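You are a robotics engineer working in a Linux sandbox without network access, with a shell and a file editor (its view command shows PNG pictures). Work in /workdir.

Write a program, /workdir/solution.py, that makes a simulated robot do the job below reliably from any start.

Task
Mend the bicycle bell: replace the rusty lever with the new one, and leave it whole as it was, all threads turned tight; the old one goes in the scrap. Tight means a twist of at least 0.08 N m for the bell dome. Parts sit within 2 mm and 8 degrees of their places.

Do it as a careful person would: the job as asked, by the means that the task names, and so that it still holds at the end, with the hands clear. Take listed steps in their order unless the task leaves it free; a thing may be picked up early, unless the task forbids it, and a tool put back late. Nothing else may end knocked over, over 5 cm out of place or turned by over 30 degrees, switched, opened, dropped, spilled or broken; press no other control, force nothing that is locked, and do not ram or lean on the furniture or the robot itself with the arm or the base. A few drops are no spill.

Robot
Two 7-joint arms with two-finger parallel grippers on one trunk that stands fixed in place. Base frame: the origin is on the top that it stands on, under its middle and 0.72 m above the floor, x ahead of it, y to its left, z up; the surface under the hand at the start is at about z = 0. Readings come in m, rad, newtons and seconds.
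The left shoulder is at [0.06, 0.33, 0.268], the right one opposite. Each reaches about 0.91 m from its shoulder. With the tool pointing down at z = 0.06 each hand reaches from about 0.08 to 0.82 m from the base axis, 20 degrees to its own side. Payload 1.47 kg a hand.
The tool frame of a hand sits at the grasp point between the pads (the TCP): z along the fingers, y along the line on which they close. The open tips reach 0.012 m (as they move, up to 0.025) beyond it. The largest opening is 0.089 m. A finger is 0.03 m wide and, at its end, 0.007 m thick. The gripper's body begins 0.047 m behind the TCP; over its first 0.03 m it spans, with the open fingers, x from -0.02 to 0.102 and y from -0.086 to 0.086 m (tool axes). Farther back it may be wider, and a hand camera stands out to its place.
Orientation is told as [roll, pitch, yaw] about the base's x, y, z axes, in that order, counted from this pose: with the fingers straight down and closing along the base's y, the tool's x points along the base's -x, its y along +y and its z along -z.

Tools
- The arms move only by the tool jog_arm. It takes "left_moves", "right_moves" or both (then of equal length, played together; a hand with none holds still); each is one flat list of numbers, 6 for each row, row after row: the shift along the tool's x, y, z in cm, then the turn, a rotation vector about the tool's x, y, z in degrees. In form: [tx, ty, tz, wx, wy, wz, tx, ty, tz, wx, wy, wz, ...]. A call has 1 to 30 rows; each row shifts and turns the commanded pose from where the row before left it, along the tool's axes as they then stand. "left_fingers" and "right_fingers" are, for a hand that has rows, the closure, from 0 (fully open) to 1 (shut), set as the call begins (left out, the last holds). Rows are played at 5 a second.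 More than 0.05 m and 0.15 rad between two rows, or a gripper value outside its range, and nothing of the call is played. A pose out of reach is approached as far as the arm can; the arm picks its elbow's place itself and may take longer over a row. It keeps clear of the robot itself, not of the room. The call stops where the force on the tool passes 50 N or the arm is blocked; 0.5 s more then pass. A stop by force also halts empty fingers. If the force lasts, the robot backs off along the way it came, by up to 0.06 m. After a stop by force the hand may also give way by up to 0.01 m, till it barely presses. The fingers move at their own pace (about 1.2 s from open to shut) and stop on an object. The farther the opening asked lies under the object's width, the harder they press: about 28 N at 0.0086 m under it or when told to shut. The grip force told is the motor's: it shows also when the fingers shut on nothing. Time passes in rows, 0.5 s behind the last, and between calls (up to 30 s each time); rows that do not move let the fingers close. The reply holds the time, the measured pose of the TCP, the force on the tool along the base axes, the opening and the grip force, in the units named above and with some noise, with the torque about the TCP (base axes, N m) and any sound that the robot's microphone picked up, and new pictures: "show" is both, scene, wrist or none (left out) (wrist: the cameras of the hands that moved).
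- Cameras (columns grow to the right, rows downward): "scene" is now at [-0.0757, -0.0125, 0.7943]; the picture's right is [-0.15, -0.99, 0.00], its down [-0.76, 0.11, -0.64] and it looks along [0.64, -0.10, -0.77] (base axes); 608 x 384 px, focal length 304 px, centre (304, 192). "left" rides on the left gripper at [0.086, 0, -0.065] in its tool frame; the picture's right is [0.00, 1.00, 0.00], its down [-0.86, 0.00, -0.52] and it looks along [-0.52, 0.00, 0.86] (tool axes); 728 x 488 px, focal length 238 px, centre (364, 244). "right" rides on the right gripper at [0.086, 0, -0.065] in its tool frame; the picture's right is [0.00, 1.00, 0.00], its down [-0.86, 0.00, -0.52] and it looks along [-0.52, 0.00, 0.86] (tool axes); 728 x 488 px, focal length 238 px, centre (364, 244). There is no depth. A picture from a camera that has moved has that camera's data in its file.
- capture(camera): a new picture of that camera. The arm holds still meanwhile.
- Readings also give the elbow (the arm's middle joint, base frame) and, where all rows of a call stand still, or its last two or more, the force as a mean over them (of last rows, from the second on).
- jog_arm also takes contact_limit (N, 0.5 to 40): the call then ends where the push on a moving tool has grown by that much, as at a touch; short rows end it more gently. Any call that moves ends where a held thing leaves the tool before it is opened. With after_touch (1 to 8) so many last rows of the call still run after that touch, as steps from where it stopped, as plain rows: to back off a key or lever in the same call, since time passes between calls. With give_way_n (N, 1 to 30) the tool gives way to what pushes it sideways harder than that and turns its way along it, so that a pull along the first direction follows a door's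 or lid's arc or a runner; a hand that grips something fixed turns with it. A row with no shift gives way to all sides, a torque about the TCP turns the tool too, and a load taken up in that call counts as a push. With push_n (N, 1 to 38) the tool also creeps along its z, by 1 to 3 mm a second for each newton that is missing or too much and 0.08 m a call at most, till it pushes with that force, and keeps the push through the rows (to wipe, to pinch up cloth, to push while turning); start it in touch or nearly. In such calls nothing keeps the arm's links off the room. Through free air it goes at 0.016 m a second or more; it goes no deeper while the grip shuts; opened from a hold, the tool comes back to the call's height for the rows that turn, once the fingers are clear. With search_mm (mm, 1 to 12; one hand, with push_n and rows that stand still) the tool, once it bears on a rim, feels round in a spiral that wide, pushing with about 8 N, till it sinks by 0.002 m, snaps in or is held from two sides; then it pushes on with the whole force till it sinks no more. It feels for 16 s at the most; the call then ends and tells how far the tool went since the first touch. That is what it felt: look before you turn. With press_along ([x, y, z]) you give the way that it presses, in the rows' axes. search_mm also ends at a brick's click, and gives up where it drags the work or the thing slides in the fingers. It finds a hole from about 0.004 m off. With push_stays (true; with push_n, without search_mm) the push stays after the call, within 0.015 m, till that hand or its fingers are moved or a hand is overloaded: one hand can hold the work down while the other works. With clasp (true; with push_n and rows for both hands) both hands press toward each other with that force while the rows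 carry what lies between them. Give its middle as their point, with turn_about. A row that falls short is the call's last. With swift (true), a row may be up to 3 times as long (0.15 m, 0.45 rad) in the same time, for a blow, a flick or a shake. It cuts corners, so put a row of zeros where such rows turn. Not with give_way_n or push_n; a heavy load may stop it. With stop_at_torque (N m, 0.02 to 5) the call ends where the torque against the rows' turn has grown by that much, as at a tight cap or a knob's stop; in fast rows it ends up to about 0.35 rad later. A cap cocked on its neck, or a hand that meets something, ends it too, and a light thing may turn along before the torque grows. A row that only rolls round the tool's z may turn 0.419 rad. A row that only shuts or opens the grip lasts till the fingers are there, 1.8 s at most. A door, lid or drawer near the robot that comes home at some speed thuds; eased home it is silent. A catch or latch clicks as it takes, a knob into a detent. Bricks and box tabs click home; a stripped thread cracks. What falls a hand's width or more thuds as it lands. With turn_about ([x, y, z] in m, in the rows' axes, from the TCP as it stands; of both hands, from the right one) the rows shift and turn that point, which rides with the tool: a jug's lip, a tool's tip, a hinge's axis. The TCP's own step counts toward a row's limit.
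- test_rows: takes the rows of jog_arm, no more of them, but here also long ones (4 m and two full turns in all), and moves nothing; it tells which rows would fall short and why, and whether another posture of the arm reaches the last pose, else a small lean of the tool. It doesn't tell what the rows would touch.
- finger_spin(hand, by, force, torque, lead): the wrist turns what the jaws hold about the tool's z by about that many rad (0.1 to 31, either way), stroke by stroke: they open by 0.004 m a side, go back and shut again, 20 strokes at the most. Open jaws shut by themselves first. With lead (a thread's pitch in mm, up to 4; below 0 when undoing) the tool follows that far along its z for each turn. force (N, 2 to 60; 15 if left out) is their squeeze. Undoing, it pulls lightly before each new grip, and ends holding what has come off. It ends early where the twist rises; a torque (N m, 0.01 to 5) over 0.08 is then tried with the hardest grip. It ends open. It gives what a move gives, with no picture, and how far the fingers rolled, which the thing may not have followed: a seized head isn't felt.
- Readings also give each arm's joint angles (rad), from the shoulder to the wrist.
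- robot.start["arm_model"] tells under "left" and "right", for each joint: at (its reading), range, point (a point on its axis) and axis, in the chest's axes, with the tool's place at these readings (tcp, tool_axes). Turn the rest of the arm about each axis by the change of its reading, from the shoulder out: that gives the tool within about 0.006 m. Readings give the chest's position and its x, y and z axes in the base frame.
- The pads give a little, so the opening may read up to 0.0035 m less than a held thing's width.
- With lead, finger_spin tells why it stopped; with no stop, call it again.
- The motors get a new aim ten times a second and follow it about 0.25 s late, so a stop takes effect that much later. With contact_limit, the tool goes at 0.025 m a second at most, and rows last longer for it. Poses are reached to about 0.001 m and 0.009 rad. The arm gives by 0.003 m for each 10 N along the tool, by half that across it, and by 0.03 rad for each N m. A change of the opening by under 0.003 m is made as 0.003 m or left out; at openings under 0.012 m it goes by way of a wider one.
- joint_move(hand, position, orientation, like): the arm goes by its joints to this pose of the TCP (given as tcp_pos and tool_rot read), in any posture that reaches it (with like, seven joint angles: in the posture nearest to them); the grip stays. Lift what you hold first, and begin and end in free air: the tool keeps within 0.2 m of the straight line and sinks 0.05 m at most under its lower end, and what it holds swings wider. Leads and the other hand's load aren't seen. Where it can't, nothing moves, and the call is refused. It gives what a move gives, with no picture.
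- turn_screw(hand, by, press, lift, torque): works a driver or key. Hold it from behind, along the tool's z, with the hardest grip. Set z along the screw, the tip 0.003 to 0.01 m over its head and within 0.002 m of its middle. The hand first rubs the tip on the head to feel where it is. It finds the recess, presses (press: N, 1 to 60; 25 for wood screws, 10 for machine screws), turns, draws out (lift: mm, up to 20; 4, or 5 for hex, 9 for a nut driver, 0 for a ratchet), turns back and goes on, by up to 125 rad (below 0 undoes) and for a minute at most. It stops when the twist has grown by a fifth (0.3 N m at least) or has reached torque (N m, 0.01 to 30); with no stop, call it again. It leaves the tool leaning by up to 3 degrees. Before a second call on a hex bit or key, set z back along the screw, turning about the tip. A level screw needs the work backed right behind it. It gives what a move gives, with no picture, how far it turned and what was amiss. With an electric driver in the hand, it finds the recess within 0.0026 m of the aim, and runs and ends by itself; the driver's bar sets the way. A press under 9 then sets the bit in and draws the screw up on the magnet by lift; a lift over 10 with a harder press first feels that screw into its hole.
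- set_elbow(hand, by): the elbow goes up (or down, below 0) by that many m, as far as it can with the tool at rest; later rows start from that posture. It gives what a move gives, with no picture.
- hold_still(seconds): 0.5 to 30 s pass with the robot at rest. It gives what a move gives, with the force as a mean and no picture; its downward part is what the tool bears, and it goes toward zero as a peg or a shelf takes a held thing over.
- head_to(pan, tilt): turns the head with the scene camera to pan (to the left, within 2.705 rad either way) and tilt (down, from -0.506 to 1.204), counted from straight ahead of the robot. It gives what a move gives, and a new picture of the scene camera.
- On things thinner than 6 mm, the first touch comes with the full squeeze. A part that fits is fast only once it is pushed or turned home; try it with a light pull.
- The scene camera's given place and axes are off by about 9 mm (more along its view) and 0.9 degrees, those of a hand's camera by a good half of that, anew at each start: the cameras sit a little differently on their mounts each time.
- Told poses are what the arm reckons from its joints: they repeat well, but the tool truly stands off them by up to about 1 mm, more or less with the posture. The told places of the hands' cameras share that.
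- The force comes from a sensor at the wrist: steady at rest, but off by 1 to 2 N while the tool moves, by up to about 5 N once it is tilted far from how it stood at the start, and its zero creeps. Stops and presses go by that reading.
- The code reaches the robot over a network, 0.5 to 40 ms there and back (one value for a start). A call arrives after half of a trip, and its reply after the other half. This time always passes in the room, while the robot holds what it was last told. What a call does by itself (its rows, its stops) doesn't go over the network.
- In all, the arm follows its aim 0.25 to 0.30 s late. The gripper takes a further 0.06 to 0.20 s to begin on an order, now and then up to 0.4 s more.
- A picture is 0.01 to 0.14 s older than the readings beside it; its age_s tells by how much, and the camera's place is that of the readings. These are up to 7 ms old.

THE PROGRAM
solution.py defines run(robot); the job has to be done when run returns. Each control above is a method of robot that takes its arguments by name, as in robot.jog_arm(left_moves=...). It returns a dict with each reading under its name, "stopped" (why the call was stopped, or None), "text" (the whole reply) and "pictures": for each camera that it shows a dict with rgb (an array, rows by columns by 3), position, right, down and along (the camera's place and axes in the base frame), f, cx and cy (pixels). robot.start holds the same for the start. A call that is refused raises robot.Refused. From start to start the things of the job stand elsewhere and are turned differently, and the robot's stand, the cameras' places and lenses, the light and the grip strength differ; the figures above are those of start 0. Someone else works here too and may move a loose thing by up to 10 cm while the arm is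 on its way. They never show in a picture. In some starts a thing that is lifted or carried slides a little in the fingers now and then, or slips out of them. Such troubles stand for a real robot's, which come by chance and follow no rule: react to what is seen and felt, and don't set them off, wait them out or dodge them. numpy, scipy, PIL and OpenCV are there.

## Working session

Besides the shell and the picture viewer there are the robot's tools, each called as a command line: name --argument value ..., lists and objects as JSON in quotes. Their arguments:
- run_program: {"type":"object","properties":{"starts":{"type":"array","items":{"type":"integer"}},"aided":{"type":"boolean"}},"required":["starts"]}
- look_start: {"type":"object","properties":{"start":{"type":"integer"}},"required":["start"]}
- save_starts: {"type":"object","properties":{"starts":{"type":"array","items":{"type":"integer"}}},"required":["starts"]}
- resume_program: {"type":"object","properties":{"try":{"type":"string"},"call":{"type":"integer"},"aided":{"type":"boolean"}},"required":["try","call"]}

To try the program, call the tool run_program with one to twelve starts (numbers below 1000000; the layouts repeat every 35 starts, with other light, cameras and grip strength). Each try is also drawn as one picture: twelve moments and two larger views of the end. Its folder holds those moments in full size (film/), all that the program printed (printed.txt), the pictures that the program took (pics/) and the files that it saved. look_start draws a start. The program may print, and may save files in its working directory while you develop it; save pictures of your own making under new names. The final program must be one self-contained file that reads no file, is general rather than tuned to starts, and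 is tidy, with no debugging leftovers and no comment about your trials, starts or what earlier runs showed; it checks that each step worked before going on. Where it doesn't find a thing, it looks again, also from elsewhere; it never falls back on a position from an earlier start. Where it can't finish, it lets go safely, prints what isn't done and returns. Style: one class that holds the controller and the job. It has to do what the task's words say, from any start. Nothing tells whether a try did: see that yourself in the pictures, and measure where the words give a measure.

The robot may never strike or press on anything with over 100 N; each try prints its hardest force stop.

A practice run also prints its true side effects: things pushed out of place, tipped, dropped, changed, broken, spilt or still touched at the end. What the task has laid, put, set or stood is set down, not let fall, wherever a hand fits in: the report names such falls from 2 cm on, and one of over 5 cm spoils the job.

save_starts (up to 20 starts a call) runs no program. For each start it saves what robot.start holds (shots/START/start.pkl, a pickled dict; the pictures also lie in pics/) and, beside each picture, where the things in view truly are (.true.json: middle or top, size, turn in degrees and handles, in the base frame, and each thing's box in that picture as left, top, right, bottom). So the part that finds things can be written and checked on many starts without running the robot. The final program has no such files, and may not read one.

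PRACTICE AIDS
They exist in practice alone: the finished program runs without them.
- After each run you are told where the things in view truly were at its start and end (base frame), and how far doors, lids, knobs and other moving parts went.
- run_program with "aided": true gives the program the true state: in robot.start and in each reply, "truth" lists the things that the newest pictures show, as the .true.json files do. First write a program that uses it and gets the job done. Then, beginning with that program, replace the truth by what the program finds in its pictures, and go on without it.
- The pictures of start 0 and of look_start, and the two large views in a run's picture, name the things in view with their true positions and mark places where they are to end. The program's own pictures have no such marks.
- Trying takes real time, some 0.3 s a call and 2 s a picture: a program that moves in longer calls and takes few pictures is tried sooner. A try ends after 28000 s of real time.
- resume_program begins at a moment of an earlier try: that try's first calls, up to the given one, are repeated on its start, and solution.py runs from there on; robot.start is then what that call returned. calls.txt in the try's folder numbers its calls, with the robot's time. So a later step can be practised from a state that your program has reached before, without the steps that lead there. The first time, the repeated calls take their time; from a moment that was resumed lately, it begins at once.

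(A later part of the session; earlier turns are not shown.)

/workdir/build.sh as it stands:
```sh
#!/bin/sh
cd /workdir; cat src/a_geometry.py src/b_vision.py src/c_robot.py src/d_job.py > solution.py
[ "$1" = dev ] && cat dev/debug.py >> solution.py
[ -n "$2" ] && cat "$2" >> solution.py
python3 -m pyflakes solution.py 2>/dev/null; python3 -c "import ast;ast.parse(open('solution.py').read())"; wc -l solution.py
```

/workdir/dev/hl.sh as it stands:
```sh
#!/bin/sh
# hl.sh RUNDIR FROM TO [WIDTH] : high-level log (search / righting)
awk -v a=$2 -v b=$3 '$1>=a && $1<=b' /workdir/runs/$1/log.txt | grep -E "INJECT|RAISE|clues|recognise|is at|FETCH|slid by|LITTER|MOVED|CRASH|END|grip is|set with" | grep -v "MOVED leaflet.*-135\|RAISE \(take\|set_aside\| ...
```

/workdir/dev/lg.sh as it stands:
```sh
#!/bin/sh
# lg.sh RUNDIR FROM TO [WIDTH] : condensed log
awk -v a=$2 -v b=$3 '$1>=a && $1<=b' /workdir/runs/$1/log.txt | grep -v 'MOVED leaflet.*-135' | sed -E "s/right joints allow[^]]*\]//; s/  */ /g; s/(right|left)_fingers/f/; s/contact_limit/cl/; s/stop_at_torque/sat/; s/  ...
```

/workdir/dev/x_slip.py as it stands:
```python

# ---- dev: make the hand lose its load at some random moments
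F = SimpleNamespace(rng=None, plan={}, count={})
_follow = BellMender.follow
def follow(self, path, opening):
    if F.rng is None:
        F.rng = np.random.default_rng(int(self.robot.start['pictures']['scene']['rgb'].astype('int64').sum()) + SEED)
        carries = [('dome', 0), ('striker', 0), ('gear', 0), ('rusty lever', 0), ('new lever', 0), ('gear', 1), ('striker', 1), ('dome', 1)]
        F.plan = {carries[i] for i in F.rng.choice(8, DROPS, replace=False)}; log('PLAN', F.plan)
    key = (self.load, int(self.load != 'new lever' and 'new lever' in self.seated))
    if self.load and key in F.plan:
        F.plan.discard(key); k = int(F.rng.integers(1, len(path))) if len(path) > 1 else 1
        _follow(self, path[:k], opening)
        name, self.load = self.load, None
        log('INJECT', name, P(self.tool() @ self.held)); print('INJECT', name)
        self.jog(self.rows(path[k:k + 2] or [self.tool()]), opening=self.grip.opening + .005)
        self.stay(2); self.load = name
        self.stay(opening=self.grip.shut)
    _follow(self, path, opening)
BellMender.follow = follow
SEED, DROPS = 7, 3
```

View /workdir/runs/064_start1077/film.png

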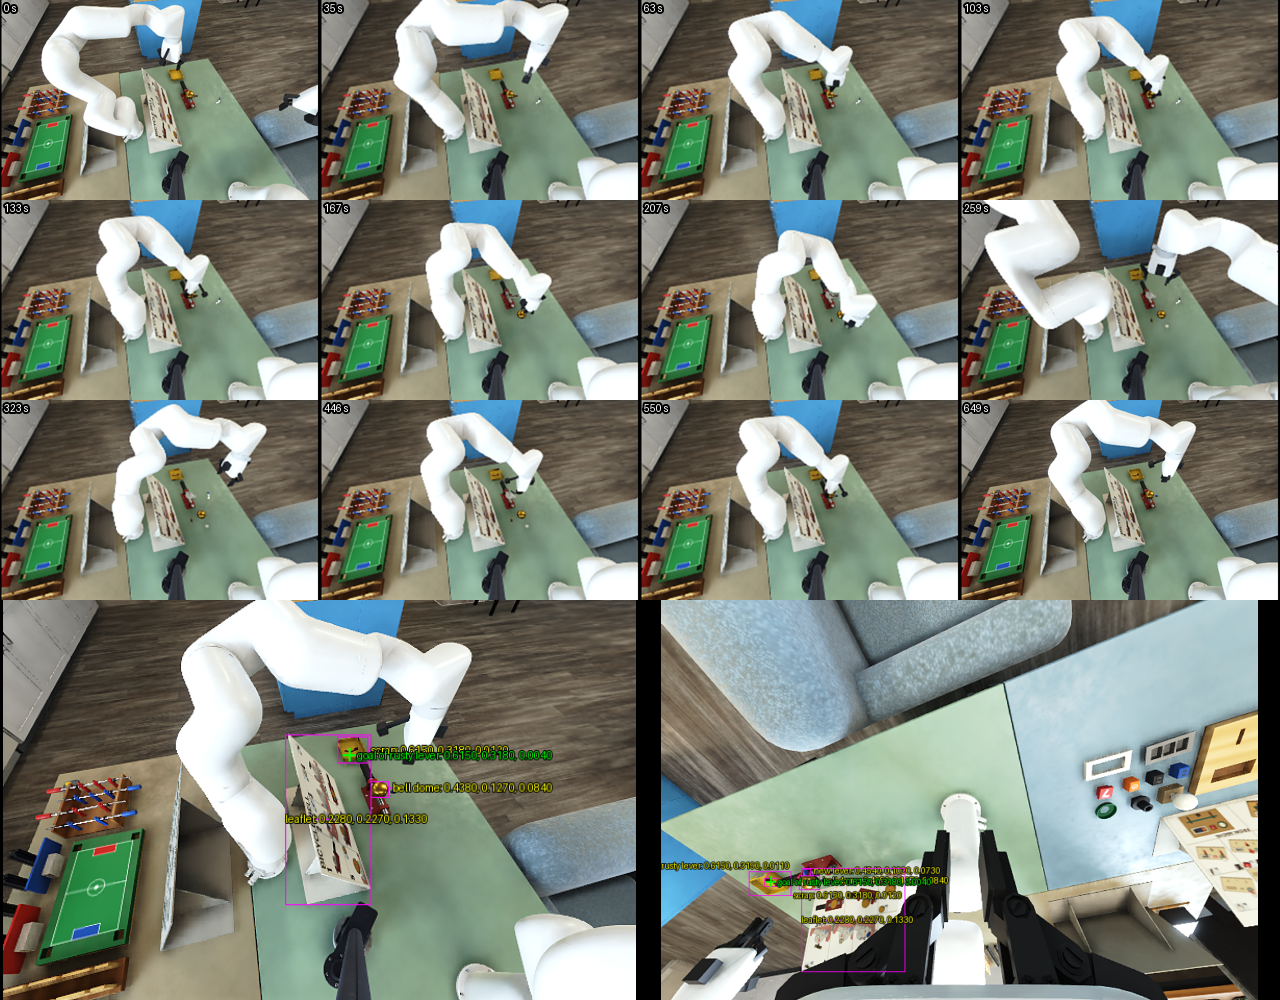

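run_program --starts '[1022,1023,1024,1025,1026,1027,1028,1029,1030,1031,1032,1033]' --aided true

```text
start 1022: the program ran to its end; ended at 450 s after 285 calls; force stops 0; side effects: none; picture: runs/065_start1022/film.png
truly, at the start (base frame, m): new lever middle [0.587, -0.165, 0.007], turned 2.0 degrees; bell dome middle [0.55, -0.07, 0.084], turned 0.0 degrees; rusty lever middle [0.544, -0.098, 0.073], turned 0.0 degrees; bikebell scrap top [0.81, -0.06, 0.004], turned 0.0 degrees; leaflet middle [0.644, 0.253, 0.133], turned 8.0 degrees
truly, at the end (base frame, m): new lever middle [0.544, -0.098, 0.073], turned -1.0 degrees; bell dome middle [0.55, -0.07, 0.084], turned -11.0 degrees; rusty lever middle [0.814, -0.06, 0.011], turned -10.0 degrees; bikebell scrap top [0.81, -0.06, 0.004], turned 0.0 degrees; scrap middle [0.81, -0.06, 0.012], turned 0.0 degrees; leaflet middle [0.644, 0.253, 0.133], turned 8.0 degrees
The bell is mended and the rusty lever is in the scrap.

start 1023: the program ran to its end; ended at 508 s after 329 calls; force stops 0; side effects: none; picture: runs/065_start1023/film.png
truly, at the start (base frame, m): new lever middle [0.186, -0.336, 0.007], turned 172.0 degrees; bell dome middle [0.28, -0.3, 0.084], turned -90.0 degrees; rusty lever middle [0.252, -0.294, 0.073], turned -90.0 degrees; bikebell scrap top [0.29, -0.56, 0.004], turned -90.0 degrees; leaflet middle [0.529, -0.359, 0.133], turned -88.0 degrees; scrap middle [0.29, -0.56, 0.012], turned -90.0 degrees
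truly, at the end (base frame, m): new lever middle [0.252, -0.294, 0.073], turned -90.0 degrees; bell dome middle [0.28, -0.3, 0.084], turned -88.0 degrees; rusty lever middle [0.289, -0.559, 0.011], turned -150.0 degrees; bikebell scrap top [0.29, -0.56, 0.004], turned -90.0 degrees; leaflet middle [0.529, -0.359, 0.133], turned -88.0 degrees; scrap middle [0.29, -0.56, 0.012], turned -90.0 degrees
The bell is mended and the rusty lever is in the scrap.

start 1024: the program ran to its end; ended at 489 s after 309 calls; force stops 0; side effects: none; picture: runs/065_start1024/film.png
truly, at the start (base frame, m): new lever middle [0.156, -0.311, 0.007], turned -177.0 degrees; bell dome middle [0.28, -0.3, 0.084], turned -90.0 degrees; rusty lever middle [0.252, -0.294, 0.073], turned -90.0 degrees; bikebell scrap top [0.29, -0.56, 0.004], turned -90.0 degrees; scrap middle [0.29, -0.56, 0.012], turned -90.0 degrees; leaflet middle [0.475, -0.264, 0.133], turned -95.0 degrees
truly, at the end (base frame, m): new lever middle [0.252, -0.294, 0.073], turned -89.0 degrees; bell dome middle [0.28, -0.3, 0.084], turned -89.0 degrees; rusty lever middle [0.29, -0.56, 0.011], turned -151.0 degrees; bikebell scrap top [0.29, -0.56, 0.004], turned -90.0 degrees; leaflet middle [0.475, -0.264, 0.133], turned -95.0 degrees; scrap middle [0.29, -0.56, 0.012], turned -90.0 degrees
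The bell is mended and the rusty lever is in the scrap.

start 1025: the program ran to its end; ended at 610 s after 399 calls; force stops 0; side effects: none; picture: runs/065_start1025/film.png
truly, at the start (base frame, m): new lever middle [0.522, 0.028, 0.007], turned -62.0 degrees; bell dome middle [0.55, -0.07, 0.084], turned 0.0 degrees; rusty lever middle [0.544, -0.098, 0.073], turned 0.0 degrees; bikebell scrap top [0.81, -0.06, 0.004], turned 0.0 degrees; leaflet middle [0.638, 0.235, 0.133], turned -7.0 degrees
truly, at the end (base frame, m): new lever middle [0.544, -0.098, 0.073], turned -1.0 degrees; bell dome middle [0.55, -0.07, 0.084], turned -27.0 degrees; rusty lever middle [0.813, -0.059, 0.011], turned -11.0 degrees; bikebell scrap top [0.81, -0.06, 0.004], turned 0.0 degrees; scrap middle [0.81, -0.06, 0.012], turned 0.0 degrees; leaflet middle [0.638, 0.235, 0.133], turned -7.0 degrees
Mishap: the striker is not where it was.
Mishap: the striker has slid in the fingers.
The bell is mended and the rusty lever is in the scrap.

start 1026: the program ran to its end; ended at 451 s after 307 calls; force stops 0; side effects: none; picture: runs/065_start1026/film.png
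truly, at the start (base frame, m): new lever middle [0.165, -0.176, 0.007], turned 25.0 degrees; bell dome middle [0.28, -0.3, 0.084], turned -90.0 degrees; bikebell scrap top [0.29, -0.56, 0.004], turned -90.0 degrees; leaflet middle [0.548, -0.291, 0.133], turned -91.0 degrees; scrap middle [0.29, -0.56, 0.012], turned -90.0 degrees
truly, at the end (base frame, m): new lever middle [0.252, -0.294, 0.073], turned -90.0 degrees; bell dome middle [0.28, -0.3, 0.084], turned -88.0 degrees; bikebell scrap top [0.29, -0.56, 0.004], turned -90.0 degrees; leaflet middle [0.548, -0.291, 0.133], turned -91.0 degrees; scrap middle [0.29, -0.56, 0.012], turned -90.0 degrees
The bell is mended and the rusty lever is in the scrap.

start 1027: the program ran to its end; ended at 452 s after 293 calls; force stops 0; side effects: none; picture: runs/065_start1027/film.png
truly, at the start (base frame, m): new lever middle [0.379, 0.0, 0.007], turned 48.0 degrees; bell dome middle [0.55, -0.07, 0.084], turned 0.0 degrees; rusty lever middle [0.544, -0.098, 0.073], turned 0.0 degrees; bikebell scrap top [0.81, -0.06, 0.004], turned 0.0 degrees; leaflet middle [0.64, 0.242, 0.133], turned -4.0 degrees
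truly, at the end (base frame, m): new lever middle [0.544, -0.098, 0.073], turned -1.0 degrees; bell dome middle [0.55, -0.07, 0.084], turned 14.0 degrees; rusty lever middle [0.814, -0.059, 0.011], turned -11.0 degrees; bikebell scrap top [0.81, -0.06, 0.004], turned 0.0 degrees; scrap middle [0.81, -0.06, 0.012], turned 0.0 degrees; leaflet middle [0.64, 0.242, 0.133], turned -4.0 degrees
The bell is mended and the rusty lever is in the scrap.

start 1028: the program ran to its end; ended at 463 s after 295 calls; force stops 0; side effects: none; picture: runs/065_start1028/film.png
truly, at the start (base frame, m): new lever middle [0.363, -0.376, 0.007], turned 114.0 degrees; bell dome middle [0.28, -0.3, 0.084], turned -90.0 degrees; rusty lever middle [0.252, -0.294, 0.073], turned -90.0 degrees; bikebell scrap top [0.29, -0.56, 0.004], turned -90.0 degrees; leaflet middle [0.6, -0.359, 0.133], turned -85.0 degrees; scrap middle [0.29, -0.56, 0.012], turned -90.0 degrees
truly, at the end (base frame, m): new lever middle [0.252, -0.294, 0.073], turned -90.0 degrees; bell dome middle [0.28, -0.3, 0.084], turned -89.0 degrees; rusty lever middle [0.289, -0.56, 0.011], turned -151.0 degrees; bikebell scrap top [0.29, -0.56, 0.004], turned -90.0 degrees; scrap middle [0.29, -0.56, 0.012], turned -90.0 degrees; leaflet middle [0.6, -0.359, 0.133], turned -85.0 degrees
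The bell is mended and the rusty lever is in the scrap.

start 1029: the program ran to its end; ended at 735 s after 474 calls; force stops 0; side effects: none; picture: runs/065_start1029/film.png
truly, at the start (base frame, m): new lever middle [0.11, -0.175, 0.007], turned 134.0 degrees; bell dome middle [0.28, -0.3, 0.084], turned -90.0 degrees; rusty lever middle [0.252, -0.294, 0.073], turned -90.0 degrees; bikebell scrap top [0.29, -0.56, 0.004], turned -90.0 degrees; leaflet middle [0.539, -0.274, 0.133], turned -75.0 degrees; scrap middle [0.29, -0.56, 0.012], turned -90.0 degrees
truly, at the end (base frame, m): new lever middle [0.252, -0.294, 0.073], turned -90.0 degrees; bell dome middle [0.28, -0.3, 0.084], turned -124.0 degrees; rusty lever middle [0.291, -0.559, 0.011], turned -163.0 degrees; bikebell scrap top [0.29, -0.56, 0.004], turned -90.0 degrees; leaflet middle [0.542, -0.273, 0.133], turned -74.0 degrees; scrap middle [0.29, -0.56, 0.012], turned -90.0 degrees
Mishap: the dome slipped out of the fingers.
Mishap: the fingers did not get hold of the striker.
The bell is mended and the rusty lever is in the scrap.

start 1030: the program ran to its end; ended at 480 s after 311 calls; force stops 0; side effects: none; picture: runs/065_start1030/film.png
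truly, at the start (base frame, m): new lever middle [0.248, -0.213, 0.007], turned -7.0 degrees; bell dome middle [0.28, -0.3, 0.084], turned -90.0 degrees; rusty lever middle [0.252, -0.294, 0.073], turned -90.0 degrees; bikebell scrap top [0.29, -0.56, 0.004], turned -90.0 degrees; scrap middle [0.29, -0.56, 0.012], turned -90.0 degrees; leaflet middle [0.583, -0.386, 0.133], turned -103.0 degrees
truly, at the end (base frame, m): new lever middle [0.252, -0.294, 0.073], turned -90.0 degrees; bell dome middle [0.28, -0.3, 0.084], turned -86.0 degrees; rusty lever middle [0.288, -0.559, 0.011], turned -151.0 degrees; bikebell scrap top [0.29, -0.56, 0.004], turned -90.0 degrees; scrap middle [0.29, -0.56, 0.012], turned -90.0 degrees; leaflet middle [0.583, -0.386, 0.133], turned -103.0 degrees
Mishap: the new lever is not where it was.
The bell is mended and the rusty lever is in the scrap.

start 1031: the program ran to its end; ended at 450 s after 287 calls; force stops 0; side effects: none; picture: runs/065_start1031/film.png
truly, at the start (base frame, m): new lever middle [0.299, 0.052, 0.007], turned -108.0 degrees; bell dome middle [0.55, -0.07, 0.084], turned 0.0 degrees; rusty lever middle [0.544, -0.098, 0.073], turned 0.0 degrees; bikebell scrap top [0.81, -0.06, 0.004], turned 0.0 degrees; leaflet middle [0.652, 0.216, 0.133], turned -10.0 degrees
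truly, at the end (base frame, m): new lever middle [0.544, -0.098, 0.073], turned -1.0 degrees; bell dome middle [0.55, -0.07, 0.084], turned -22.0 degrees; rusty lever middle [0.813, -0.058, 0.011], turned -10.0 degrees; bikebell scrap top [0.81, -0.06, 0.004], turned 0.0 degrees; scrap middle [0.81, -0.06, 0.012], turned 0.0 degrees; leaflet middle [0.652, 0.216, 0.133], turned -10.0 degrees
The bell is mended and the rusty lever is in the scrap.

start 1032: the program ran to its end; ended at 440 s after 291 calls; force stops 0; side effects: none; picture: runs/065_start1032/film.png
truly, at the start (base frame, m): new lever middle [0.6, -0.18, 0.007], turned 43.0 degrees; bell dome middle [0.55, -0.07, 0.084], turned 0.0 degrees; rusty lever middle [0.544, -0.098, 0.073], turned 0.0 degrees; bikebell scrap top [0.81, -0.06, 0.004], turned 0.0 degrees; leaflet middle [0.626, 0.248, 0.133], turned -2.0 degrees
truly, at the end (base frame, m): new lever middle [0.544, -0.098, 0.073], turned -1.0 degrees; bell dome middle [0.55, -0.07, 0.084], turned 0.0 degrees; rusty lever middle [0.812, -0.058, 0.011], turned -11.0 degrees; bikebell scrap top [0.81, -0.06, 0.004], turned 0.0 degrees; scrap middle [0.81, -0.06, 0.012], turned 0.0 degrees; leaflet middle [0.626, 0.248, 0.133], turned -2.0 degrees
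The bell is mended and the rusty lever is in the scrap.

start 1033: the program ran to its end; ended at 447 s after 287 calls; force stops 0; side effects: none; picture: runs/065_start1033/film.png
truly, at the start (base frame, m): new lever middle [0.675, -0.181, 0.007], turned -119.0 degrees; bell dome middle [0.55, -0.07, 0.084], turned 0.0 degrees; rusty lever middle [0.544, -0.098, 0.073], turned 0.0 degrees; bikebell scrap top [0.81, -0.06, 0.004], turned 0.0 degrees; leaflet middle [0.674, 0.148, 0.133], turned 3.0 degrees
truly, at the end (base frame, m): new lever middle [0.544, -0.098, 0.073], turned -1.0 degrees; bell dome middle [0.55, -0.07, 0.084], turned 3.0 degrees; rusty lever middle [0.813, -0.059, 0.011], turned -9.0 degrees; bikebell scrap top [0.81, -0.06, 0.004], turned 0.0 degrees; leaflet middle [0.674, 0.148, 0.133], turned 3.0 degrees; scrap middle [0.81, -0.06, 0.012], turned 0.0 degrees
The bell is mended and the rusty lever is in the scrap.
```

```bash
cd /workdir; python3 dev/verdict.py 065
```

```text
065_start1022 L7 ok  285 y+2 
065_start1023 L8 ok  329 y+1 
065_start1024 L9 ok  309 y+2 
065_start1025 L10 ok  399 y+1 the striker is not where it was; the striker has slid in the fingers
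065_start1026 L11 ok  307 y+0 
065_start1027 L12 ok  293 y+1 
065_start1028 L13 ok  295 y+2 
065_start1029 L14 ok  474 y+0 the dome slipped out of the fingers; the fingers did not get hold of the striker
065_start1030 L15 ok  311 y+1 the new lever is not where it was
065_start1031 L16 ok  287 y+1 
065_start1032 L17 ok  291 y+2 
065_start1033 L18 ok  287 y+1 
```

```bash
cd /workdir; grep "rusty lever" runs/065_start1026/log.txt | grep -E "fit|MOVED" | tail -2 | cut -c1-200; sh dev/hl.sh 065_start1029 0 999 150 | head -30
```

```text
 160  226.3      fit rusty lever v19 share 0.93 (295.9 -567.0 3.5 y98.8 t0.0) moved [-0.0 0.4 0.0 0.0 0.0 0.2]  TRUE [0.289, -0.559, 0.011] y-151.0 t0
 160  226.3      fit rusty lever v19 share 0.94 (295.9 -567.0 3.5 y98.7 t0.0) moved [-0.1 0.4 0.0 0.0 0.0 0.1]  TRUE [0.289, -0.559, 0.011] y-151.0 t0
44 clues tray 0.96(288 -563 -0 y90 t0) 0.08(237 -411 -0 y60 t0) TRUE [0.29,-0.56,0.012] y-90 t0
44 clues new lever 0.73(102 -181 -0 y20 t0) 0.31(209 -698 -0 y-160 t0) 0.28(153 -693 -0 y-160 t0) TRUE [0.11,-0.175,0.007] y134 t0
90 MOVED bell dome [0.28,-0,0.086] -88 0 -> [0.28,-0,0.09] -89 0
91 MOVED rusty lever [0.252,-0.294,0.073] -90 0 -> [0.252,-0.292,0.073] -101 0
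113 recognise [9,10,11,12] 0.85 (271 -309 66 y-131 t50)
113 is at (271 -309 66 y162 t50) tilt 50 mid (269 -313 70 y0 t0) False TRUE [0.266,-0.318,0.075] y-57 t51
113 FETCH dome
131 slid by [-0 -1 0 -4 1 0] TRUE [0.381,-0.301,0.05] y147 t6
170 slid by [-1 0 -0 -0 3 -0] TRUE [0.38,-0.399,0.044] y-108 t3
213 FETCH new lever
274 MOVED striker [0.38,-0.401,0.009] -110 0 -> [0.446,-0.37,0.005] -110 85
276 RAISE close_on the fingers did not get hold of the striker
297 recognise [42,43,44,45] 0.00 None
312 clues striker 0.47(455 -374 4 y-120 t83) 0.27(-57 -118 -0 y90 t0) 0.21(443 -688 2 y-150 t38) TRUE [0.447,-0.37,0.005] y-109 t84
326 recognise [50,51,52,53] 0.86 (456 -373 4 y-109 t83)
326 is at (456 -373 4 y-109 t83) tilt 84 mid (444 -368 5 y0 t0) False TRUE [0.447,-0.37,0.005] y-109 t84
326 FETCH striker
336 MOVED striker [0.447,-0.37,0.005] -109 84 -> [0.445,-0.367,0.005] -167 83
336 MOVED leaflet [0.539,-0.274,0.133] -75 0 -> [0.542,-0.273,0.133] -74 0
345 MOVED striker [0.32,-0.159,0.022] -30 84 -> [0.327,-0.152,0.01] 31 36
365 recognise [57,58,59,60] 0.78 (330 -149 1 y31 t35)
365 is at (330 -149 1 y31 t35) tilt 35 mid (323 -154 14 y0 t0) False TRUE [0.326,-0.152,0.01] y31 t36
365 FETCH striker
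474 END real 939 s cpu 80
```

```bash
cd /workdir; sh dev/lg.sh 065_start1029 326 338 170 | grep -v " fit " | head -24; grep "place leaflet" runs/065_start1029/log.txt
```

```text
 326 476.4 look v53
 326 476.4 recognise [50, 51, 52, 53] 0.86 (456.0 -373.2 4.5 y-109.3 t83.7)
 326 476.4 is at (456.0 -373.2 4.5 y-109.3 t83.7) tilt 84 mid (444.6 -368.1 5.8 y0.0 t0.0) False TRUE [0.447, -0.37, 0.005] y-109.0 t84
 326 476.4 -> inspect True
 326 476.4 -> search True
 326 476.4 INSTALL striker
 326 476.4 TAKE striker
 326 476.4 FETCH striker
 326 476.4 PICK striker
 327 484.5 . r 1 {f: 0.42} (443.9 -366.8 139.5 y-50.7 t0.2) F [-0.4 0.3 -0.6] Tz 0.0 w51.9 
 329 487.9 . r 13 {f: 0.42} (438.9 -367.9 169.2 y-128.9 t4.0) F [-0.1 0.1 -0.3] Tz 0.0 w51.9 
 330 491.1 . r 13 {f: 0.42} (433.8 -368.9 170.2 y146.7 t8.3) F [-0.3 0.2 -0.3] Tz 0.0 w51.9 
 331 494.3 . r 13 {f: 0.42} (428.1 -370.5 169.7 y62.1 t12.5) F [-0.4 0.8 -0.1] Tz -0.02 w51.9 
 332 497.3 . r 12 {f: 0.42} (424.4 -370.7 71.1 y10.1 t14.7) F [-0.4 1.1 -1.2] Tz -0.03 w51.9 
 332 497.3 CONFIRM striker
 333 497.3 look v54
 333 497.3 -> confirm True
 333 497.3 CLOSE_ON striker
 334 498.4 . r 1 {f: 0.42} (427.6 -370.5 57.1 y9.7 t15.0) F [-0.4 1.2 -1.] Tz -0.04 w51.9 
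 335 500.5 . r 7 {cl: 4} (435.1 -369.5 28.0 y9.0 t15.3) F [-0.5 1.3 -1.1] Tz -0.05 w51.9 
 336 500.5 MOVED striker [0.447, -0.37, 0.005] -109.0 84 -> [0.445, -0.367, 0.005] -167.0 83
 336 500.5 MOVED leaflet [0.539, -0.274, 0.133] -75.0 0 -> [0.542, -0.273, 0.133] -74.0 0
 336 502.0 . r 1 {f: 1.0} (435.7 -369.8 29.0 y9.0 t15.4) F [-0.7 0.4 0.8] Tz -0.07 w17.7 
 337 503.2 . r 3 (423.8 -371.3 71.6 y9.0 t15.3) F [-0.5 1.5 -1.2] Tz -0.07 w17.7 TRUE [0.433, -0.369, 0.048] y-167.0 t84
  44   64.8   place leaflet (542.2 -276.5 -0.2 y-74.8 t0.0) TRUE [0.539, -0.274, 0.133] y-75.0 t0
```

```bash
cd /workdir; ./build.sh dev dev/x_slip.py
```

```text
1857 solution.py
```

run_program --starts '[1034,1035,1036,1037,1038,1039,1040,1041,1043,1044,1045,1046]' --aided true

```text
start 1034: the program ran to its end; ended at 955 s after 612 calls; force stops 0; side effects: none; picture: runs/066_start1034/film.png
truly, at the start (base frame, m): new lever middle [0.457, -0.208, 0.007], turned -174.0 degrees; bell dome middle [0.55, -0.07, 0.084], turned 0.0 degrees; rusty lever middle [0.544, -0.098, 0.073], turned 0.0 degrees; bikebell scrap top [0.567, -0.191, 0.004], turned 118.0 degrees; scrap middle [0.567, -0.191, 0.012], turned 118.0 degrees; leaflet middle [0.69, 0.13, 0.133], turned -13.0 degrees
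truly, at the end (base frame, m): new lever middle [0.544, -0.098, 0.073], turned 0.0 degrees; bell dome middle [0.55, -0.07, 0.084], turned -21.0 degrees; rusty lever middle [0.567, -0.191, 0.011], turned 1.0 degrees; bikebell scrap top [0.567, -0.191, 0.004], turned 118.0 degrees; scrap middle [0.567, -0.191, 0.012], turned 118.0 degrees; leaflet middle [0.69, 0.13, 0.133], turned -13.0 degrees
INJECT striker
Mishap: the striker slipped out of the fingers.
INJECT rusty lever
Mishap: the rusty lever slipped out of the fingers.
INJECT gear
Mishap: the gear slipped out of the fingers.
Mishap: the dome slipped out of the fingers.
The bell is mended and the rusty lever is in the scrap.

start 1035: the program ran to its end; ended at 1784 s after 1300 calls; force stops 0; side effects: none; picture: runs/066_start1035/film.png
truly, at the start (base frame, m): new lever middle [0.178, -0.225, 0.007], turned 97.0 degrees; bell dome middle [0.28, -0.3, 0.084], turned -90.0 degrees; rusty lever middle [0.252, -0.294, 0.073], turned -90.0 degrees; bikebell scrap top [0.29, -0.56, 0.004], turned -90.0 degrees; leaflet middle [0.537, -0.41, 0.133], turned -96.0 degrees; scrap middle [0.29, -0.56, 0.012], turned -90.0 degrees
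truly, at the end (base frame, m): new lever middle [0.178, -0.225, 0.007], turned 97.0 degrees; double gear middle [0.379, -0.2, 0.006], turned 116.0 degrees; striker middle [0.36, -0.4, 0.009], turned -113.0 degrees; bell dome middle [0.38, -0.299, 0.013], turned -148.0 degrees; rusty lever middle [0.275, -0.233, 0.061], turned 145.0 degrees; bikebell scrap top [0.29, -0.56, 0.004], turned -90.0 degrees; leaflet middle [0.537, -0.41, 0.133], turned -96.0 degrees; scrap middle [0.29, -0.56, 0.012], turned -90.0 degrees
INJECT dome
Mishap: the dome slipped out of the fingers.
Mishap: the gear slipped out of the fingers.
Mishap: the gear is not where it was.
Mishap: the gear is not where it was.
BUG reach_spot Refused('row 1 steps farther than a row can; nothing moved')
BUG lay_down Refused('row 1 steps farther than a row can; nothing moved')
BUG fetch Refused('row 1 steps farther than a row can; nothing moved')
BUG take Refused('row 1 steps farther than a row can; nothing moved')
BUG set_aside Refused('row 1 steps farther than a row can; nothing moved')
Mishap: row 1 steps farther than a row can; nothing moved.
INJECT rusty lever
Mishap: the rusty lever slipped out of the fingers.
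Mishap: the fingers did not get hold of the rusty lever.
Mishap: the rusty lever was not found.
Mishap: neither hand gets at the rusty lever.
BUG inspect ValueError('need at least one array to concatenate')
BUG search ValueError('need at least one array to concatenate')
Mishap: need at least one array to concatenate.
CRASH Cap('too many calls')

start 1036: the program ran to its end; ended at 868 s after 562 calls; force stops 0; side effects: none; picture: runs/066_start1036/film.png
truly, at the start (base frame, m): new lever middle [0.263, -0.188, 0.007], turned -55.0 degrees; bell dome middle [0.28, -0.3, 0.084], turned -90.0 degrees; rusty lever middle [0.252, -0.294, 0.073], turned -90.0 degrees; bikebell scrap top [0.29, -0.56, 0.004], turned -90.0 degrees; leaflet middle [0.487, -0.327, 0.133], turned -93.0 degrees; scrap middle [0.29, -0.56, 0.012], turned -90.0 degrees
truly, at the end (base frame, m): new lever middle [0.252, -0.294, 0.073], turned -90.0 degrees; bell dome middle [0.28, -0.3, 0.084], turned 118.0 degrees; rusty lever middle [0.288, -0.559, 0.011], turned -150.0 degrees; bikebell scrap top [0.29, -0.56, 0.004], turned -90.0 degrees; leaflet middle [0.487, -0.327, 0.133], turned -93.0 degrees; scrap middle [0.29, -0.56, 0.012], turned -90.0 degrees
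INJECT dome
Mishap: the dome slipped out of the fingers.
INJECT striker
Mishap: the striker slipped out of the fingers.
INJECT gear
Mishap: the gear slipped out of the fingers.
The bell is mended and the rusty lever is in the scrap.

start 1037: the program ran to its end; ended at 699 s after 468 calls; force stops 0; side effects: none; picture: runs/066_start1037/film.png
truly, at the start (base frame, m): new lever middle [0.443, -0.161, 0.007], turned -71.0 degrees; bell dome middle [0.55, -0.07, 0.084], turned 0.0 degrees; rusty lever middle [0.544, -0.098, 0.073], turned 0.0 degrees; bikebell scrap top [0.81, -0.06, 0.004], turned 0.0 degrees; leaflet middle [0.641, 0.157, 0.133], turned -2.0 degrees
truly, at the end (base frame, m): new lever middle [0.544, -0.098, 0.073], turned 1.0 degrees; bell dome middle [0.55, -0.07, 0.084], turned 100.0 degrees; rusty lever middle [0.813, -0.059, 0.011], turned -11.0 degrees; bikebell scrap top [0.81, -0.06, 0.004], turned 0.0 degrees; leaflet middle [0.641, 0.157, 0.133], turned -2.0 degrees; scrap middle [0.81, -0.06, 0.012], turned 0.0 degrees
INJECT dome
Mishap: the dome slipped out of the fingers.
INJECT new lever
Mishap: the new lever slipped out of the fingers.
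INJECT striker
Mishap: the striker slipped out of the fingers.
The bell is mended and the rusty lever is in the scrap.

start 1038: the program ran to its end; ended at 678 s after 439 calls; force stops 0; side effects: none; picture: runs/066_start1038/film.png
truly, at the start (base frame, m): new lever middle [0.399, 0.014, 0.007], turned 9.0 degrees; bell dome middle [0.55, -0.07, 0.084], turned 0.0 degrees; rusty lever middle [0.544, -0.098, 0.073], turned 0.0 degrees; bikebell scrap top [0.81, -0.06, 0.004], turned 0.0 degrees; leaflet middle [0.585, 0.235, 0.133], turned -13.0 degrees
truly, at the end (base frame, m): new lever middle [0.544, -0.098, 0.073], turned -1.0 degrees; bell dome middle [0.55, -0.07, 0.084], turned 62.0 degrees; rusty lever middle [0.814, -0.059, 0.011], turned -18.0 degrees; bikebell scrap top [0.81, -0.06, 0.004], turned 0.0 degrees; scrap middle [0.81, -0.06, 0.012], turned 0.0 degrees; leaflet middle [0.585, 0.235, 0.133], turned -13.0 degrees
INJECT dome
Mishap: the dome slipped out of the fingers.
INJECT gear
Mishap: the gear slipped out of the fingers.
INJECT dome
Mishap: the dome slipped out of the fingers.
The bell is mended and the rusty lever is in the scrap.

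start 1039: the program ran to its end; ended at 1285 s after 849 calls; force stops 0; side effects: none; picture: runs/066_start1039/film.png
truly, at the start (base frame, m): new lever middle [0.209, -0.127, 0.007], turned -32.0 degrees; bell dome middle [0.28, -0.3, 0.084], turned -90.0 degrees; rusty lever middle [0.252, -0.294, 0.073], turned -90.0 degrees; bikebell scrap top [0.29, -0.56, 0.004], turned -90.0 degrees; scrap middle [0.29, -0.56, 0.012], turned -90.0 degrees; leaflet middle [0.54, -0.296, 0.133], turned -107.0 degrees
truly, at the end (base frame, m): new lever middle [0.252, -0.294, 0.073], turned -91.0 degrees; bell dome middle [0.28, -0.3, 0.084], turned -86.0 degrees; rusty lever middle [0.288, -0.559, 0.011], turned -150.0 degrees; bikebell scrap top [0.29, -0.56, 0.004], turned -90.0 degrees; leaflet middle [0.54, -0.296, 0.133], turned -107.0 degrees; scrap middle [0.29, -0.56, 0.012], turned -90.0 degrees
INJECT new lever
Mishap: the new lever slipped out of the fingers.
Mishap: the fingers did not get hold of the new lever.
Mishap: the fingers did not get hold of the gear.
INJECT gear
Mishap: the gear slipped out of the fingers.
INJECT striker
Mishap: the striker slipped out of the fingers.
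The bell is mended and the rusty lever is in the scrap.

start 1040: the program ran to its end; ended at 896 s after 596 calls; force stops 0; side effects: none; picture: runs/066_start1040/film.png
truly, at the start (base frame, m): new lever middle [0.256, -0.154, 0.007], turned 54.0 degrees; bell dome middle [0.28, -0.3, 0.084], turned -90.0 degrees; rusty lever middle [0.252, -0.294, 0.073], turned -90.0 degrees; bikebell scrap top [0.29, -0.56, 0.004], turned -90.0 degrees; leaflet middle [0.53, -0.313, 0.133], turned -111.0 degrees; scrap middle [0.29, -0.56, 0.012], turned -90.0 degrees
truly, at the end (base frame, m): new lever middle [0.252, -0.294, 0.073], turned -90.0 degrees; bell dome middle [0.28, -0.3, 0.084], turned -85.0 degrees; rusty lever middle [0.288, -0.559, 0.011], turned -151.0 degrees; bikebell scrap top [0.29, -0.56, 0.004], turned -90.0 degrees; leaflet middle [0.53, -0.313, 0.133], turned -111.0 degrees; scrap middle [0.29, -0.56, 0.012], turned -90.0 degrees
INJECT striker
Mishap: the striker slipped out of the fingers.
INJECT new lever
Mishap: the new lever slipped out of the fingers.
Mishap: the fingers did not get hold of the new lever.
INJECT striker
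Mishap: the striker slipped out of the fingers.
The bell is mended and the rusty lever is in the scrap.

start 1041: the program ran to its end; ended at 2289 s after 1024 calls; force stops 3, the hardest at 54 N; side effects: none; picture: runs/066_start1041/film.png
truly, at the start (base frame, m): new lever middle [0.588, 0.032, 0.007], turned 127.0 degrees; bell dome middle [0.45, -0.07, 0.084], turned 0.0 degrees; rusty lever middle [0.444, -0.098, 0.073], turned 0.0 degrees; bikebell scrap top [0.71, -0.06, 0.004], turned 0.0 degrees; leaflet middle [0.574, 0.243, 0.133], turned -9.0 degrees
truly, at the end (base frame, m): new lever middle [0.447, -0.065, 0.017], turned -48.0 degrees; double gear middle [0.36, -0.16, 0.006], turned -2.0 degrees; striker middle [0.476, 0.085, 0.005], turned 177.0 degrees; bell dome middle [0.46, -0.18, 0.013], turned -10.0 degrees; rusty lever middle [0.71, -0.06, 0.011], turned -8.0 degrees; bikebell scrap top [0.71, -0.06, 0.004], turned 0.0 degrees; leaflet middle [0.574, 0.243, 0.133], turned -9.0 degrees
INJECT striker
Mishap: the striker slipped out of the fingers.
INJECT new lever
Mishap: the new lever slipped out of the fingers.
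Mishap: the hand did not get to where it was sent.
Mishap: the new lever is not where it was.
Mishap: the new lever is not where it was.
Mishap: neither hand gets at the new lever.
Mishap: the new lever is not where it was.
Mishap: the new lever is not where it was.
Mishap: neither hand gets at the new lever.
Mishap: the new lever is not where it was.
Mishap: neither hand gets at the new lever.
Not done: fit the new lever; fit the gear; fit the striker; screw the dome on tight; set the new lever straight

start 1043: the program ran to its end; ended at 991 s after 620 calls; force stops 1, the hardest at 50 N; side effects: none; picture: runs/066_start1043/film.png
truly, at the start (base frame, m): new lever middle [0.528, 0.041, 0.007], turned -2.0 degrees; bell dome middle [0.55, -0.07, 0.084], turned 0.0 degrees; rusty lever middle [0.544, -0.098, 0.073], turned 0.0 degrees; bikebell scrap top [0.81, -0.06, 0.004], turned 0.0 degrees; leaflet middle [0.644, 0.225, 0.133], turned 2.0 degrees; leaflet middle [0.45, 0.551, 0.133], turned 180.0 degrees
truly, at the end (base frame, m): new lever middle [0.544, -0.098, 0.073], turned 0.0 degrees; bell dome middle [0.55, -0.07, 0.084], turned -26.0 degrees; rusty lever middle [0.809, -0.059, 0.011], turned -11.0 degrees; bikebell scrap top [0.81, -0.06, 0.004], turned 0.0 degrees; scrap middle [0.81, -0.06, 0.012], turned 0.0 degrees; leaflet middle [0.644, 0.225, 0.133], turned 2.0 degrees
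INJECT rusty lever
Mishap: the rusty lever slipped out of the fingers.
INJECT new lever
Mishap: the new lever slipped out of the fingers.
Mishap: the new lever slipped out of the fingers.
Mishap: the new lever slipped out of the fingers.
Mishap: the new lever has slid in the fingers.
INJECT striker
Mishap: the striker slipped out of the fingers.
The bell is mended and the rusty lever is in the scrap.

start 1044: the program ran to its end; ended at 702 s after 454 calls; force stops 0; side effects: none; picture: runs/066_start1044/film.png
truly, at the start (base frame, m): new lever middle [0.155, -0.147, 0.007], turned 87.0 degrees; bell dome middle [0.28, -0.3, 0.084], turned -90.0 degrees; rusty lever middle [0.252, -0.294, 0.073], turned -90.0 degrees; bikebell scrap top [0.29, -0.56, 0.004], turned -90.0 degrees; leaflet middle [0.559, -0.38, 0.133], turned -105.0 degrees; scrap middle [0.29, -0.56, 0.012], turned -90.0 degrees
truly, at the end (base frame, m): new lever middle [0.252, -0.294, 0.073], turned -90.0 degrees; bell dome middle [0.28, -0.3, 0.084], turned -88.0 degrees; rusty lever middle [0.288, -0.559, 0.011], turned -151.0 degrees; bikebell scrap top [0.29, -0.56, 0.004], turned -90.0 degrees; leaflet middle [0.559, -0.38, 0.133], turned -105.0 degrees; scrap middle [0.29, -0.56, 0.012], turned -90.0 degrees
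INJECT dome
Mishap: the dome slipped out of the fingers.
INJECT striker
Mishap: the striker slipped out of the fingers.
INJECT striker
Mishap: the striker slipped out of the fingers.
The bell is mended and the rusty lever is in the scrap.

start 1045: the program ran to its end; ended at 1276 s after 763 calls; force stops 3, the hardest at 56 N; side effects: none; picture: runs/066_start1045/film.png
truly, at the start (base frame, m): new lever middle [0.367, -0.168, 0.007], turned 162.0 degrees; bell dome middle [0.28, -0.3, 0.084], turned -90.0 degrees; rusty lever middle [0.252, -0.294, 0.073], turned -90.0 degrees; bikebell scrap top [0.29, -0.56, 0.004], turned -90.0 degrees; scrap middle [0.29, -0.56, 0.012], turned -90.0 degrees; leaflet middle [0.558, -0.267, 0.133], turned -76.0 degrees
truly, at the end (base frame, m): new lever middle [0.252, -0.294, 0.073], turned -92.0 degrees; bell dome middle [0.28, -0.3, 0.084], turned -80.0 degrees; rusty lever middle [0.288, -0.559, 0.011], turned -151.0 degrees; bikebell scrap top [0.29, -0.56, 0.004], turned -90.0 degrees; leaflet middle [0.558, -0.267, 0.133], turned -76.0 degrees; scrap middle [0.29, -0.56, 0.012], turned -90.0 degrees
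INJECT dome
Mishap: the dome slipped out of the fingers.
Mishap: the new lever is not where it was.
INJECT new lever
Mishap: the new lever slipped out of the fingers.
Mishap: the new lever slipped out of the fingers.
Mishap: the new lever slipped out of the fingers.
Mishap: the new lever slipped out of the fingers.
Mishap: the new lever slipped out of the fingers.
INJECT striker
Mishap: the striker slipped out of the fingers.
The bell is mended and the rusty lever is in the scrap.

start 1046: the program ran to its end; ended at 1945 s after 1279 calls; force stops 0; side effects: bikebell scrap was pushed out of place; bikebell lever old was dropped, not set down; picture: runs/066_start1046/film.png
truly, at the start (base frame, m): new lever middle [0.404, -0.084, 0.007], turned 21.0 degrees; bell dome middle [0.55, -0.07, 0.084], turned 0.0 degrees; rusty lever middle [0.544, -0.098, 0.073], turned 0.0 degrees; bikebell scrap top [0.81, -0.06, 0.004], turned 0.0 degrees; leaflet middle [0.685, 0.211, 0.133], turned -9.0 degrees
truly, at the end (base frame, m): new lever middle [0.544, -0.098, 0.073], turned -1.0 degrees; bell dome middle [0.55, -0.07, 0.084], turned -158.0 degrees; rusty lever middle [0.67, 0.013, 0.015], turned 112.0 degrees; bikebell scrap top [0.675, 0.012, 0.004], turned -91.0 degrees; scrap middle [0.675, 0.012, 0.012], turned -91.0 degrees; leaflet middle [0.685, 0.211, 0.133], turned -9.0 degrees
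Mishap: the gear slipped out of the fingers.
INJECT rusty lever
Mishap: the rusty lever slipped out of the fingers.
Mishap: the tray is not where it was.
Mishap: the tray is not where it was.
Mishap: the tray is not where it was.
Mishap: the tray is not where it was.
Mishap: the hand did not get to where it was sent.
Mishap: the new lever does not sit in the fingers as it should.
Mishap: the new lever does not sit in the fingers as it should.
Mishap: the new lever does not sit in the fingers as it should.
Mishap: the new lever does not sit in the fingers as it should.
Mishap: the new lever does not sit in the fingers as it should.
INJECT gear
Mishap: the gear slipped out of the fingers.
INJECT dome
Mishap: the dome slipped out of the fingers.
Mishap: the fingers did not get hold of the striker.
Mishap: the fingers did not get hold of the striker.
The bell is mended and the rusty lever is in the scrap.
```

```bash
cd /workdir; python3 dev/verdict.py 066 | cut -c1-120
```

```text
066_start1034 L19 ok  612 y-90 the striker slipped out of the fingers; the rusty lever slipped out of the fingers; the g
066_start1035 L20 BAD 1301 lev 121mm y-173 t0 | gea 167mm y-154 t0 | str 144mm y-23 t0 | dom 123mm y-58 t0 the dome slip
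066_start1036 L21 ok  562 y-16 the dome slipped out of the fingers; the striker slipped out of the fingers; the gear sli
066_start1037 L22 ok  468 y+0 the dome slipped out of the fingers; the new lever slipped out of the fingers; the striker
066_start1038 L23 ok  439 y+17 the dome slipped out of the fingers; the gear slipped out of the fingers; the dome slippe
066_start1039 L24 ok  849 y+170 the new lever slipped out of the fingers; the fingers did not get hold of the new lever;
066_start1040 L25 ok  596 y+1 the striker slipped out of the fingers; the new lever slipped out of the fingers; the fing
066_start1041 L26 BAD 1024 lev 65mm y-48 t90 | gea 151mm y-2 t0 | str 172mm y-3 t84 | dom 131mm y-10 t0 the striker slip
066_start1043 L28 ok  620 y+1 the rusty lever slipped out of the fingers; the new lever slipped out of the fingers; the 
066_start1044 L29 ok  454 y+1 the dome slipped out of the fingers; the striker slipped out of the fingers; the striker s
066_start1045 L30 ok  763 y+1 the dome slipped out of the fingers; the new lever is not where it was; the new lever slip
066_start1046 L31 ok  1279 y-76 the gear slipped out of the fingers; the rusty lever slipped out of the fingers; the tra
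```

```bash
cd /workdir; for s in 1041 1043 1045; do echo == $s; grep -n -E "passed|50 N|over 50|blocked|backed" runs/066_start$s/log.txt | sed -E "s/  */ /g" | cut -c1-260 | head -5; done; echo; sh dev/hl.sh 066_start1046 140 700 150 | head -50
```

```text
== 1041
523: 323 474.4 . r jog_a 3 (487.6 -71.8 37.2 y-173.0 t16.1) F [ 0.5 0.4 -0.6] Tz -0.09 w34.0 el 14 stops so far: 1, the hardest at 51 N stopped in row 3 (right hand): F passed its limit at 51 N (the readings are from after the stop); the commanded pose is now 
527: 325 475.6 . r jog_a 14 (484.6 -72.2 41.4 y-173.1 t18.0) F [0.4 0.2 0.1] Tz 0.01 w33.5 el 13 stops so far: 2, the hardest at 54 N stopped in row 3 (right hand): F passed its limit at 54 N (the readings are from after the stop); the commanded pose is now th
645: 408 692.5 . r jog_a 18 {'push_n': 3.1} (453.5 -21.6 34.4 y149.9 t45.1) F [ 1.2 -0.1 1.6] Tz -0.06 w0.0 el 46 stops so far: 3, the hardest at 54 N stopped in row 7 (right hand): F passed its limit at 50 N (the readings are from after the stop); the command
== 1043
416: 257 410.7 . r jog_a 1 {'right_fingers': 1.0} (587.3 -22.3 34.6 y69.1 t0.5) F [-0.6 -0.4 1.2] Tz -0.01 w9.2 el 29 stops so far: 1, the hardest at 50 N stopped in row 1 (right hand): F passed its limit at 50 N (the readings are from after the stop); the com
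417: 258 411.9 . r jog_a 3 (587.7 -22.4 80.4 y69.2 t0.3) F [ 0.3 -0.2 0. ] Tz -0.01 w0.0 el 27 stops so far: 1, the hardest at 50 N stopped in row 3 (right hand): the held thing left the tool; the commanded pose is now the measured one TRUE [0.581, -0.032, 0.0
423: 259 413.0 . r jog_a 1 {'right_fingers': 0.88} (587.7 -22.5 80.3 y69.2 t0.3) F [ 0. -0.2 0. ] Tz 0.01 w10.8 el 27 stops so far: 1, the hardest at 50 N 
424: 260 415.9 . r jog_a 12 {'contact_limit': 10} (587.7 -22.8 140.7 y69.2 t0.3) F [-0.1 -0.1 -0.2] Tz 0.0 w10.8 el 24 stops so far: 1, the hardest at 50 N 
426: 261 418.1 . r jog_a 8 (587.7 -23.2 358.5 y69.2 t0.4) F [-0.2 0.1 -0.2] Tz -0.01 w10.8 el 12 stops so far: 1, the hardest at 50 N 
== 1045
452: 302 448.1 . r jog_a 3 (308.6 -219.1 32.9 y-129.9 t1.4) F [-3. -0.1 1.5] Tz 0.01 w0.0 el 2 stops so far: 1, the hardest at 51 N stopped in row 3 (right hand): F passed its limit at 51 N (the readings are from after the stop); the commanded pose is now the 
534: 356 560.4 . r jog_a 3 (314.2 -222.6 29.8 y-130.4 t0.7) F [-2.1 -0.8 14.9] Tz -0.01 w0.0 el 12 stops so far: 2, the hardest at 51 N stopped in row 1 (right hand): F passed its limit at 50 N (the readings are from after the stop); the commanded pose is now 
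664: 438 733.9 . r jog_a 3 (313.4 -216.7 29.7 y-130.2 t2.8) F [ 2.2 -1.1 5.7] Tz 0.0 w0.0 el 7 stops so far: 3, the hardest at 56 N stopped in row 3 (right hand): F passed its limit at 56 N (the readings are from after the stop); the commanded pose is now the 

155 recognise [17,18,19,20] 0.78 (616 -187 -0 y2 t0)
155 is at (616 -187 -0 y153 t0) tilt 0 mid (616 -187 5 y0 t0) False TRUE [0.616,-0.187,0.006] y78 t0
166 INJECT rusty lever (813 -50 111 y-112 t25)
167 MOVED rusty lever [0.814,-0.062,0.117] -7 23 -> [0.772,-0.065,0.015] -82 90
169 RAISE reach_tray the rusty lever slipped out of the fingers
189 clues rusty lever 0.54(766 -75 4 y90 t90) 0.01(532 113 7 y-60 t16) TRUE [0.772,-0.065,0.015] y-82 t90
206 recognise [26,27,28,29] 0.76 (766 -76 8 y-82 t87)
206 is at (766 -76 8 y-82 t87) tilt 92 mid (769 -67 16 y0 t0) False TRUE [0.772,-0.065,0.015] y-82 t90
214 MOVED rusty lever [0.772,-0.065,0.015] -82 90 -> [0.778,-0.061,0.015] -129 90
214 MOVED scrap [0.81,-0.06,0.012] 0 0 -> [0.81,-0.094,0.012] -39 0
215 MOVED scrap [0.81,-0.094,0.012] -39 0 -> [0.801,-0.102,0.049] -38 4
217 MOVED scrap [0.802,-0.102,0.05] -38 4 -> [0.853,-0.089,0.088] -40 11
219 MOVED scrap [0.853,-0.089,0.088] -40 11 -> [0.852,-0.089,0.122] -40 10
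221 MOVED scrap [0.852,-0.089,0.122] -40 10 -> [0.615,-0.044,0.125] -92 32
223 MOVED scrap [0.615,-0.042,0.124] -92 32 -> [0.411,-0.04,0.055] -129 52
224 LITTERED
226 MOVED new lever [0.404,-0.084,0.007] 21 0 -> [0.406,-0.097,0.007] 27 0
226 MOVED scrap [0.412,-0.04,0.054] -129 52 -> [0.344,-0.194,0.055] -142 53
227 LITTERED
229 MOVED scrap [0.344,-0.194,0.054] -142 53 -> [0.418,0.037,0.054] -123 52
230 LITTERED
232 MOVED scrap [0.418,0.037,0.053] -123 52 -> [0.338,-0.025,0.054] -121 52
233 LITTERED
235 MOVED scrap [0.338,-0.025,0.054] -121 52 -> [0.276,-0.122,0.054] -124 53
236 MOVED scrap [0.276,-0.122,0.054] -124 53 -> [0.275,-0.122,0.047] -127 50
237 MOVED rusty lever [0.303,-0.087,0.054] 143 91 -> [0.301,-0.084,0.015] 150 90
237 MOVED scrap [0.275,-0.122,0.047] -127 50 -> [0.289,-0.129,0.012] -121 0
259 recognise [36,37,38,39] 0.00 None
274 clues tray 0.87(284 -130 -0 y60 t0) TRUE [0.289,-0.129,0.012] y-121 t0
292 recognise [44,45,46,47] 0.66 (288 -129 -0 y58 t0)
292 is at (288 -129 -0 y58 t0) tilt 0 mid (288 -129 11 y0 t0) False TRUE [0.289,-0.129,0.012] y-121 t0
307 recognise [48,49,50,51] 0.84 (296 -73 8 y149 t89)
307 is at (296 -73 8 y149 t89) tilt 91 mid (302 -83 15 y0 t0) False TRUE [0.301,-0.084,0.015] y150 t90
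315 MOVED scrap [0.289,-0.131,0.012] -120 0 -> [0.289,-0.131,0.057] -120 0
317 MOVED scrap [0.289,-0.131,0.056] -120 0 -> [0.274,-0.176,0.07] -121 1
319 MOVED scrap [0.274,-0.176,0.07] -121 1 -> [0.275,-0.177,0.105] -121 1
321 MOVED scrap [0.275,-0.177,0.106] -121 1 -> [0.413,-0.247,0.041] -165 1
322 LITTERED
324 MOVED scrap [0.413,-0.247,0.042] -165 1 -> [0.494,-0.299,0.041] -174 1
325 LITTERED
327 MOVED scrap [0.494,-0.298,0.041] -174 1 -> [0.573,-0.298,0.042] -175 1
328 LITTERED
330 MOVED scrap [0.573,-0.298,0.042] -175 1 -> [0.334,-0.268,0.041] -164 2
331 LITTERED
333 MOVED scrap [0.334,-0.268,0.041] -164 2 -> [0.413,-0.317,0.041] -175 2
334 MOVED scrap [0.413,-0.317,0.041] -175 2 -> [0.414,-0.317,0.013] -176 1
357 recognise [58,59,60,61] 0.00 None
375 clues tray 0.74(414 -317 -0 y0 t0) 0.38(357 -306 -0 y0 t0) 0.13(408 -199 -0 y90 t0) TRUE [0.414,-0.317,0.012] y-176 t0
390 recognise [66,67,68,69] 0.81 (413 -316 -0 y4 t0)
390 is at (413 -316 -0 y4 t0) tilt 0 mid (413 -316 11 y0 t0) False TRUE [0.414,-0.317,0.012] y-176 t0
```

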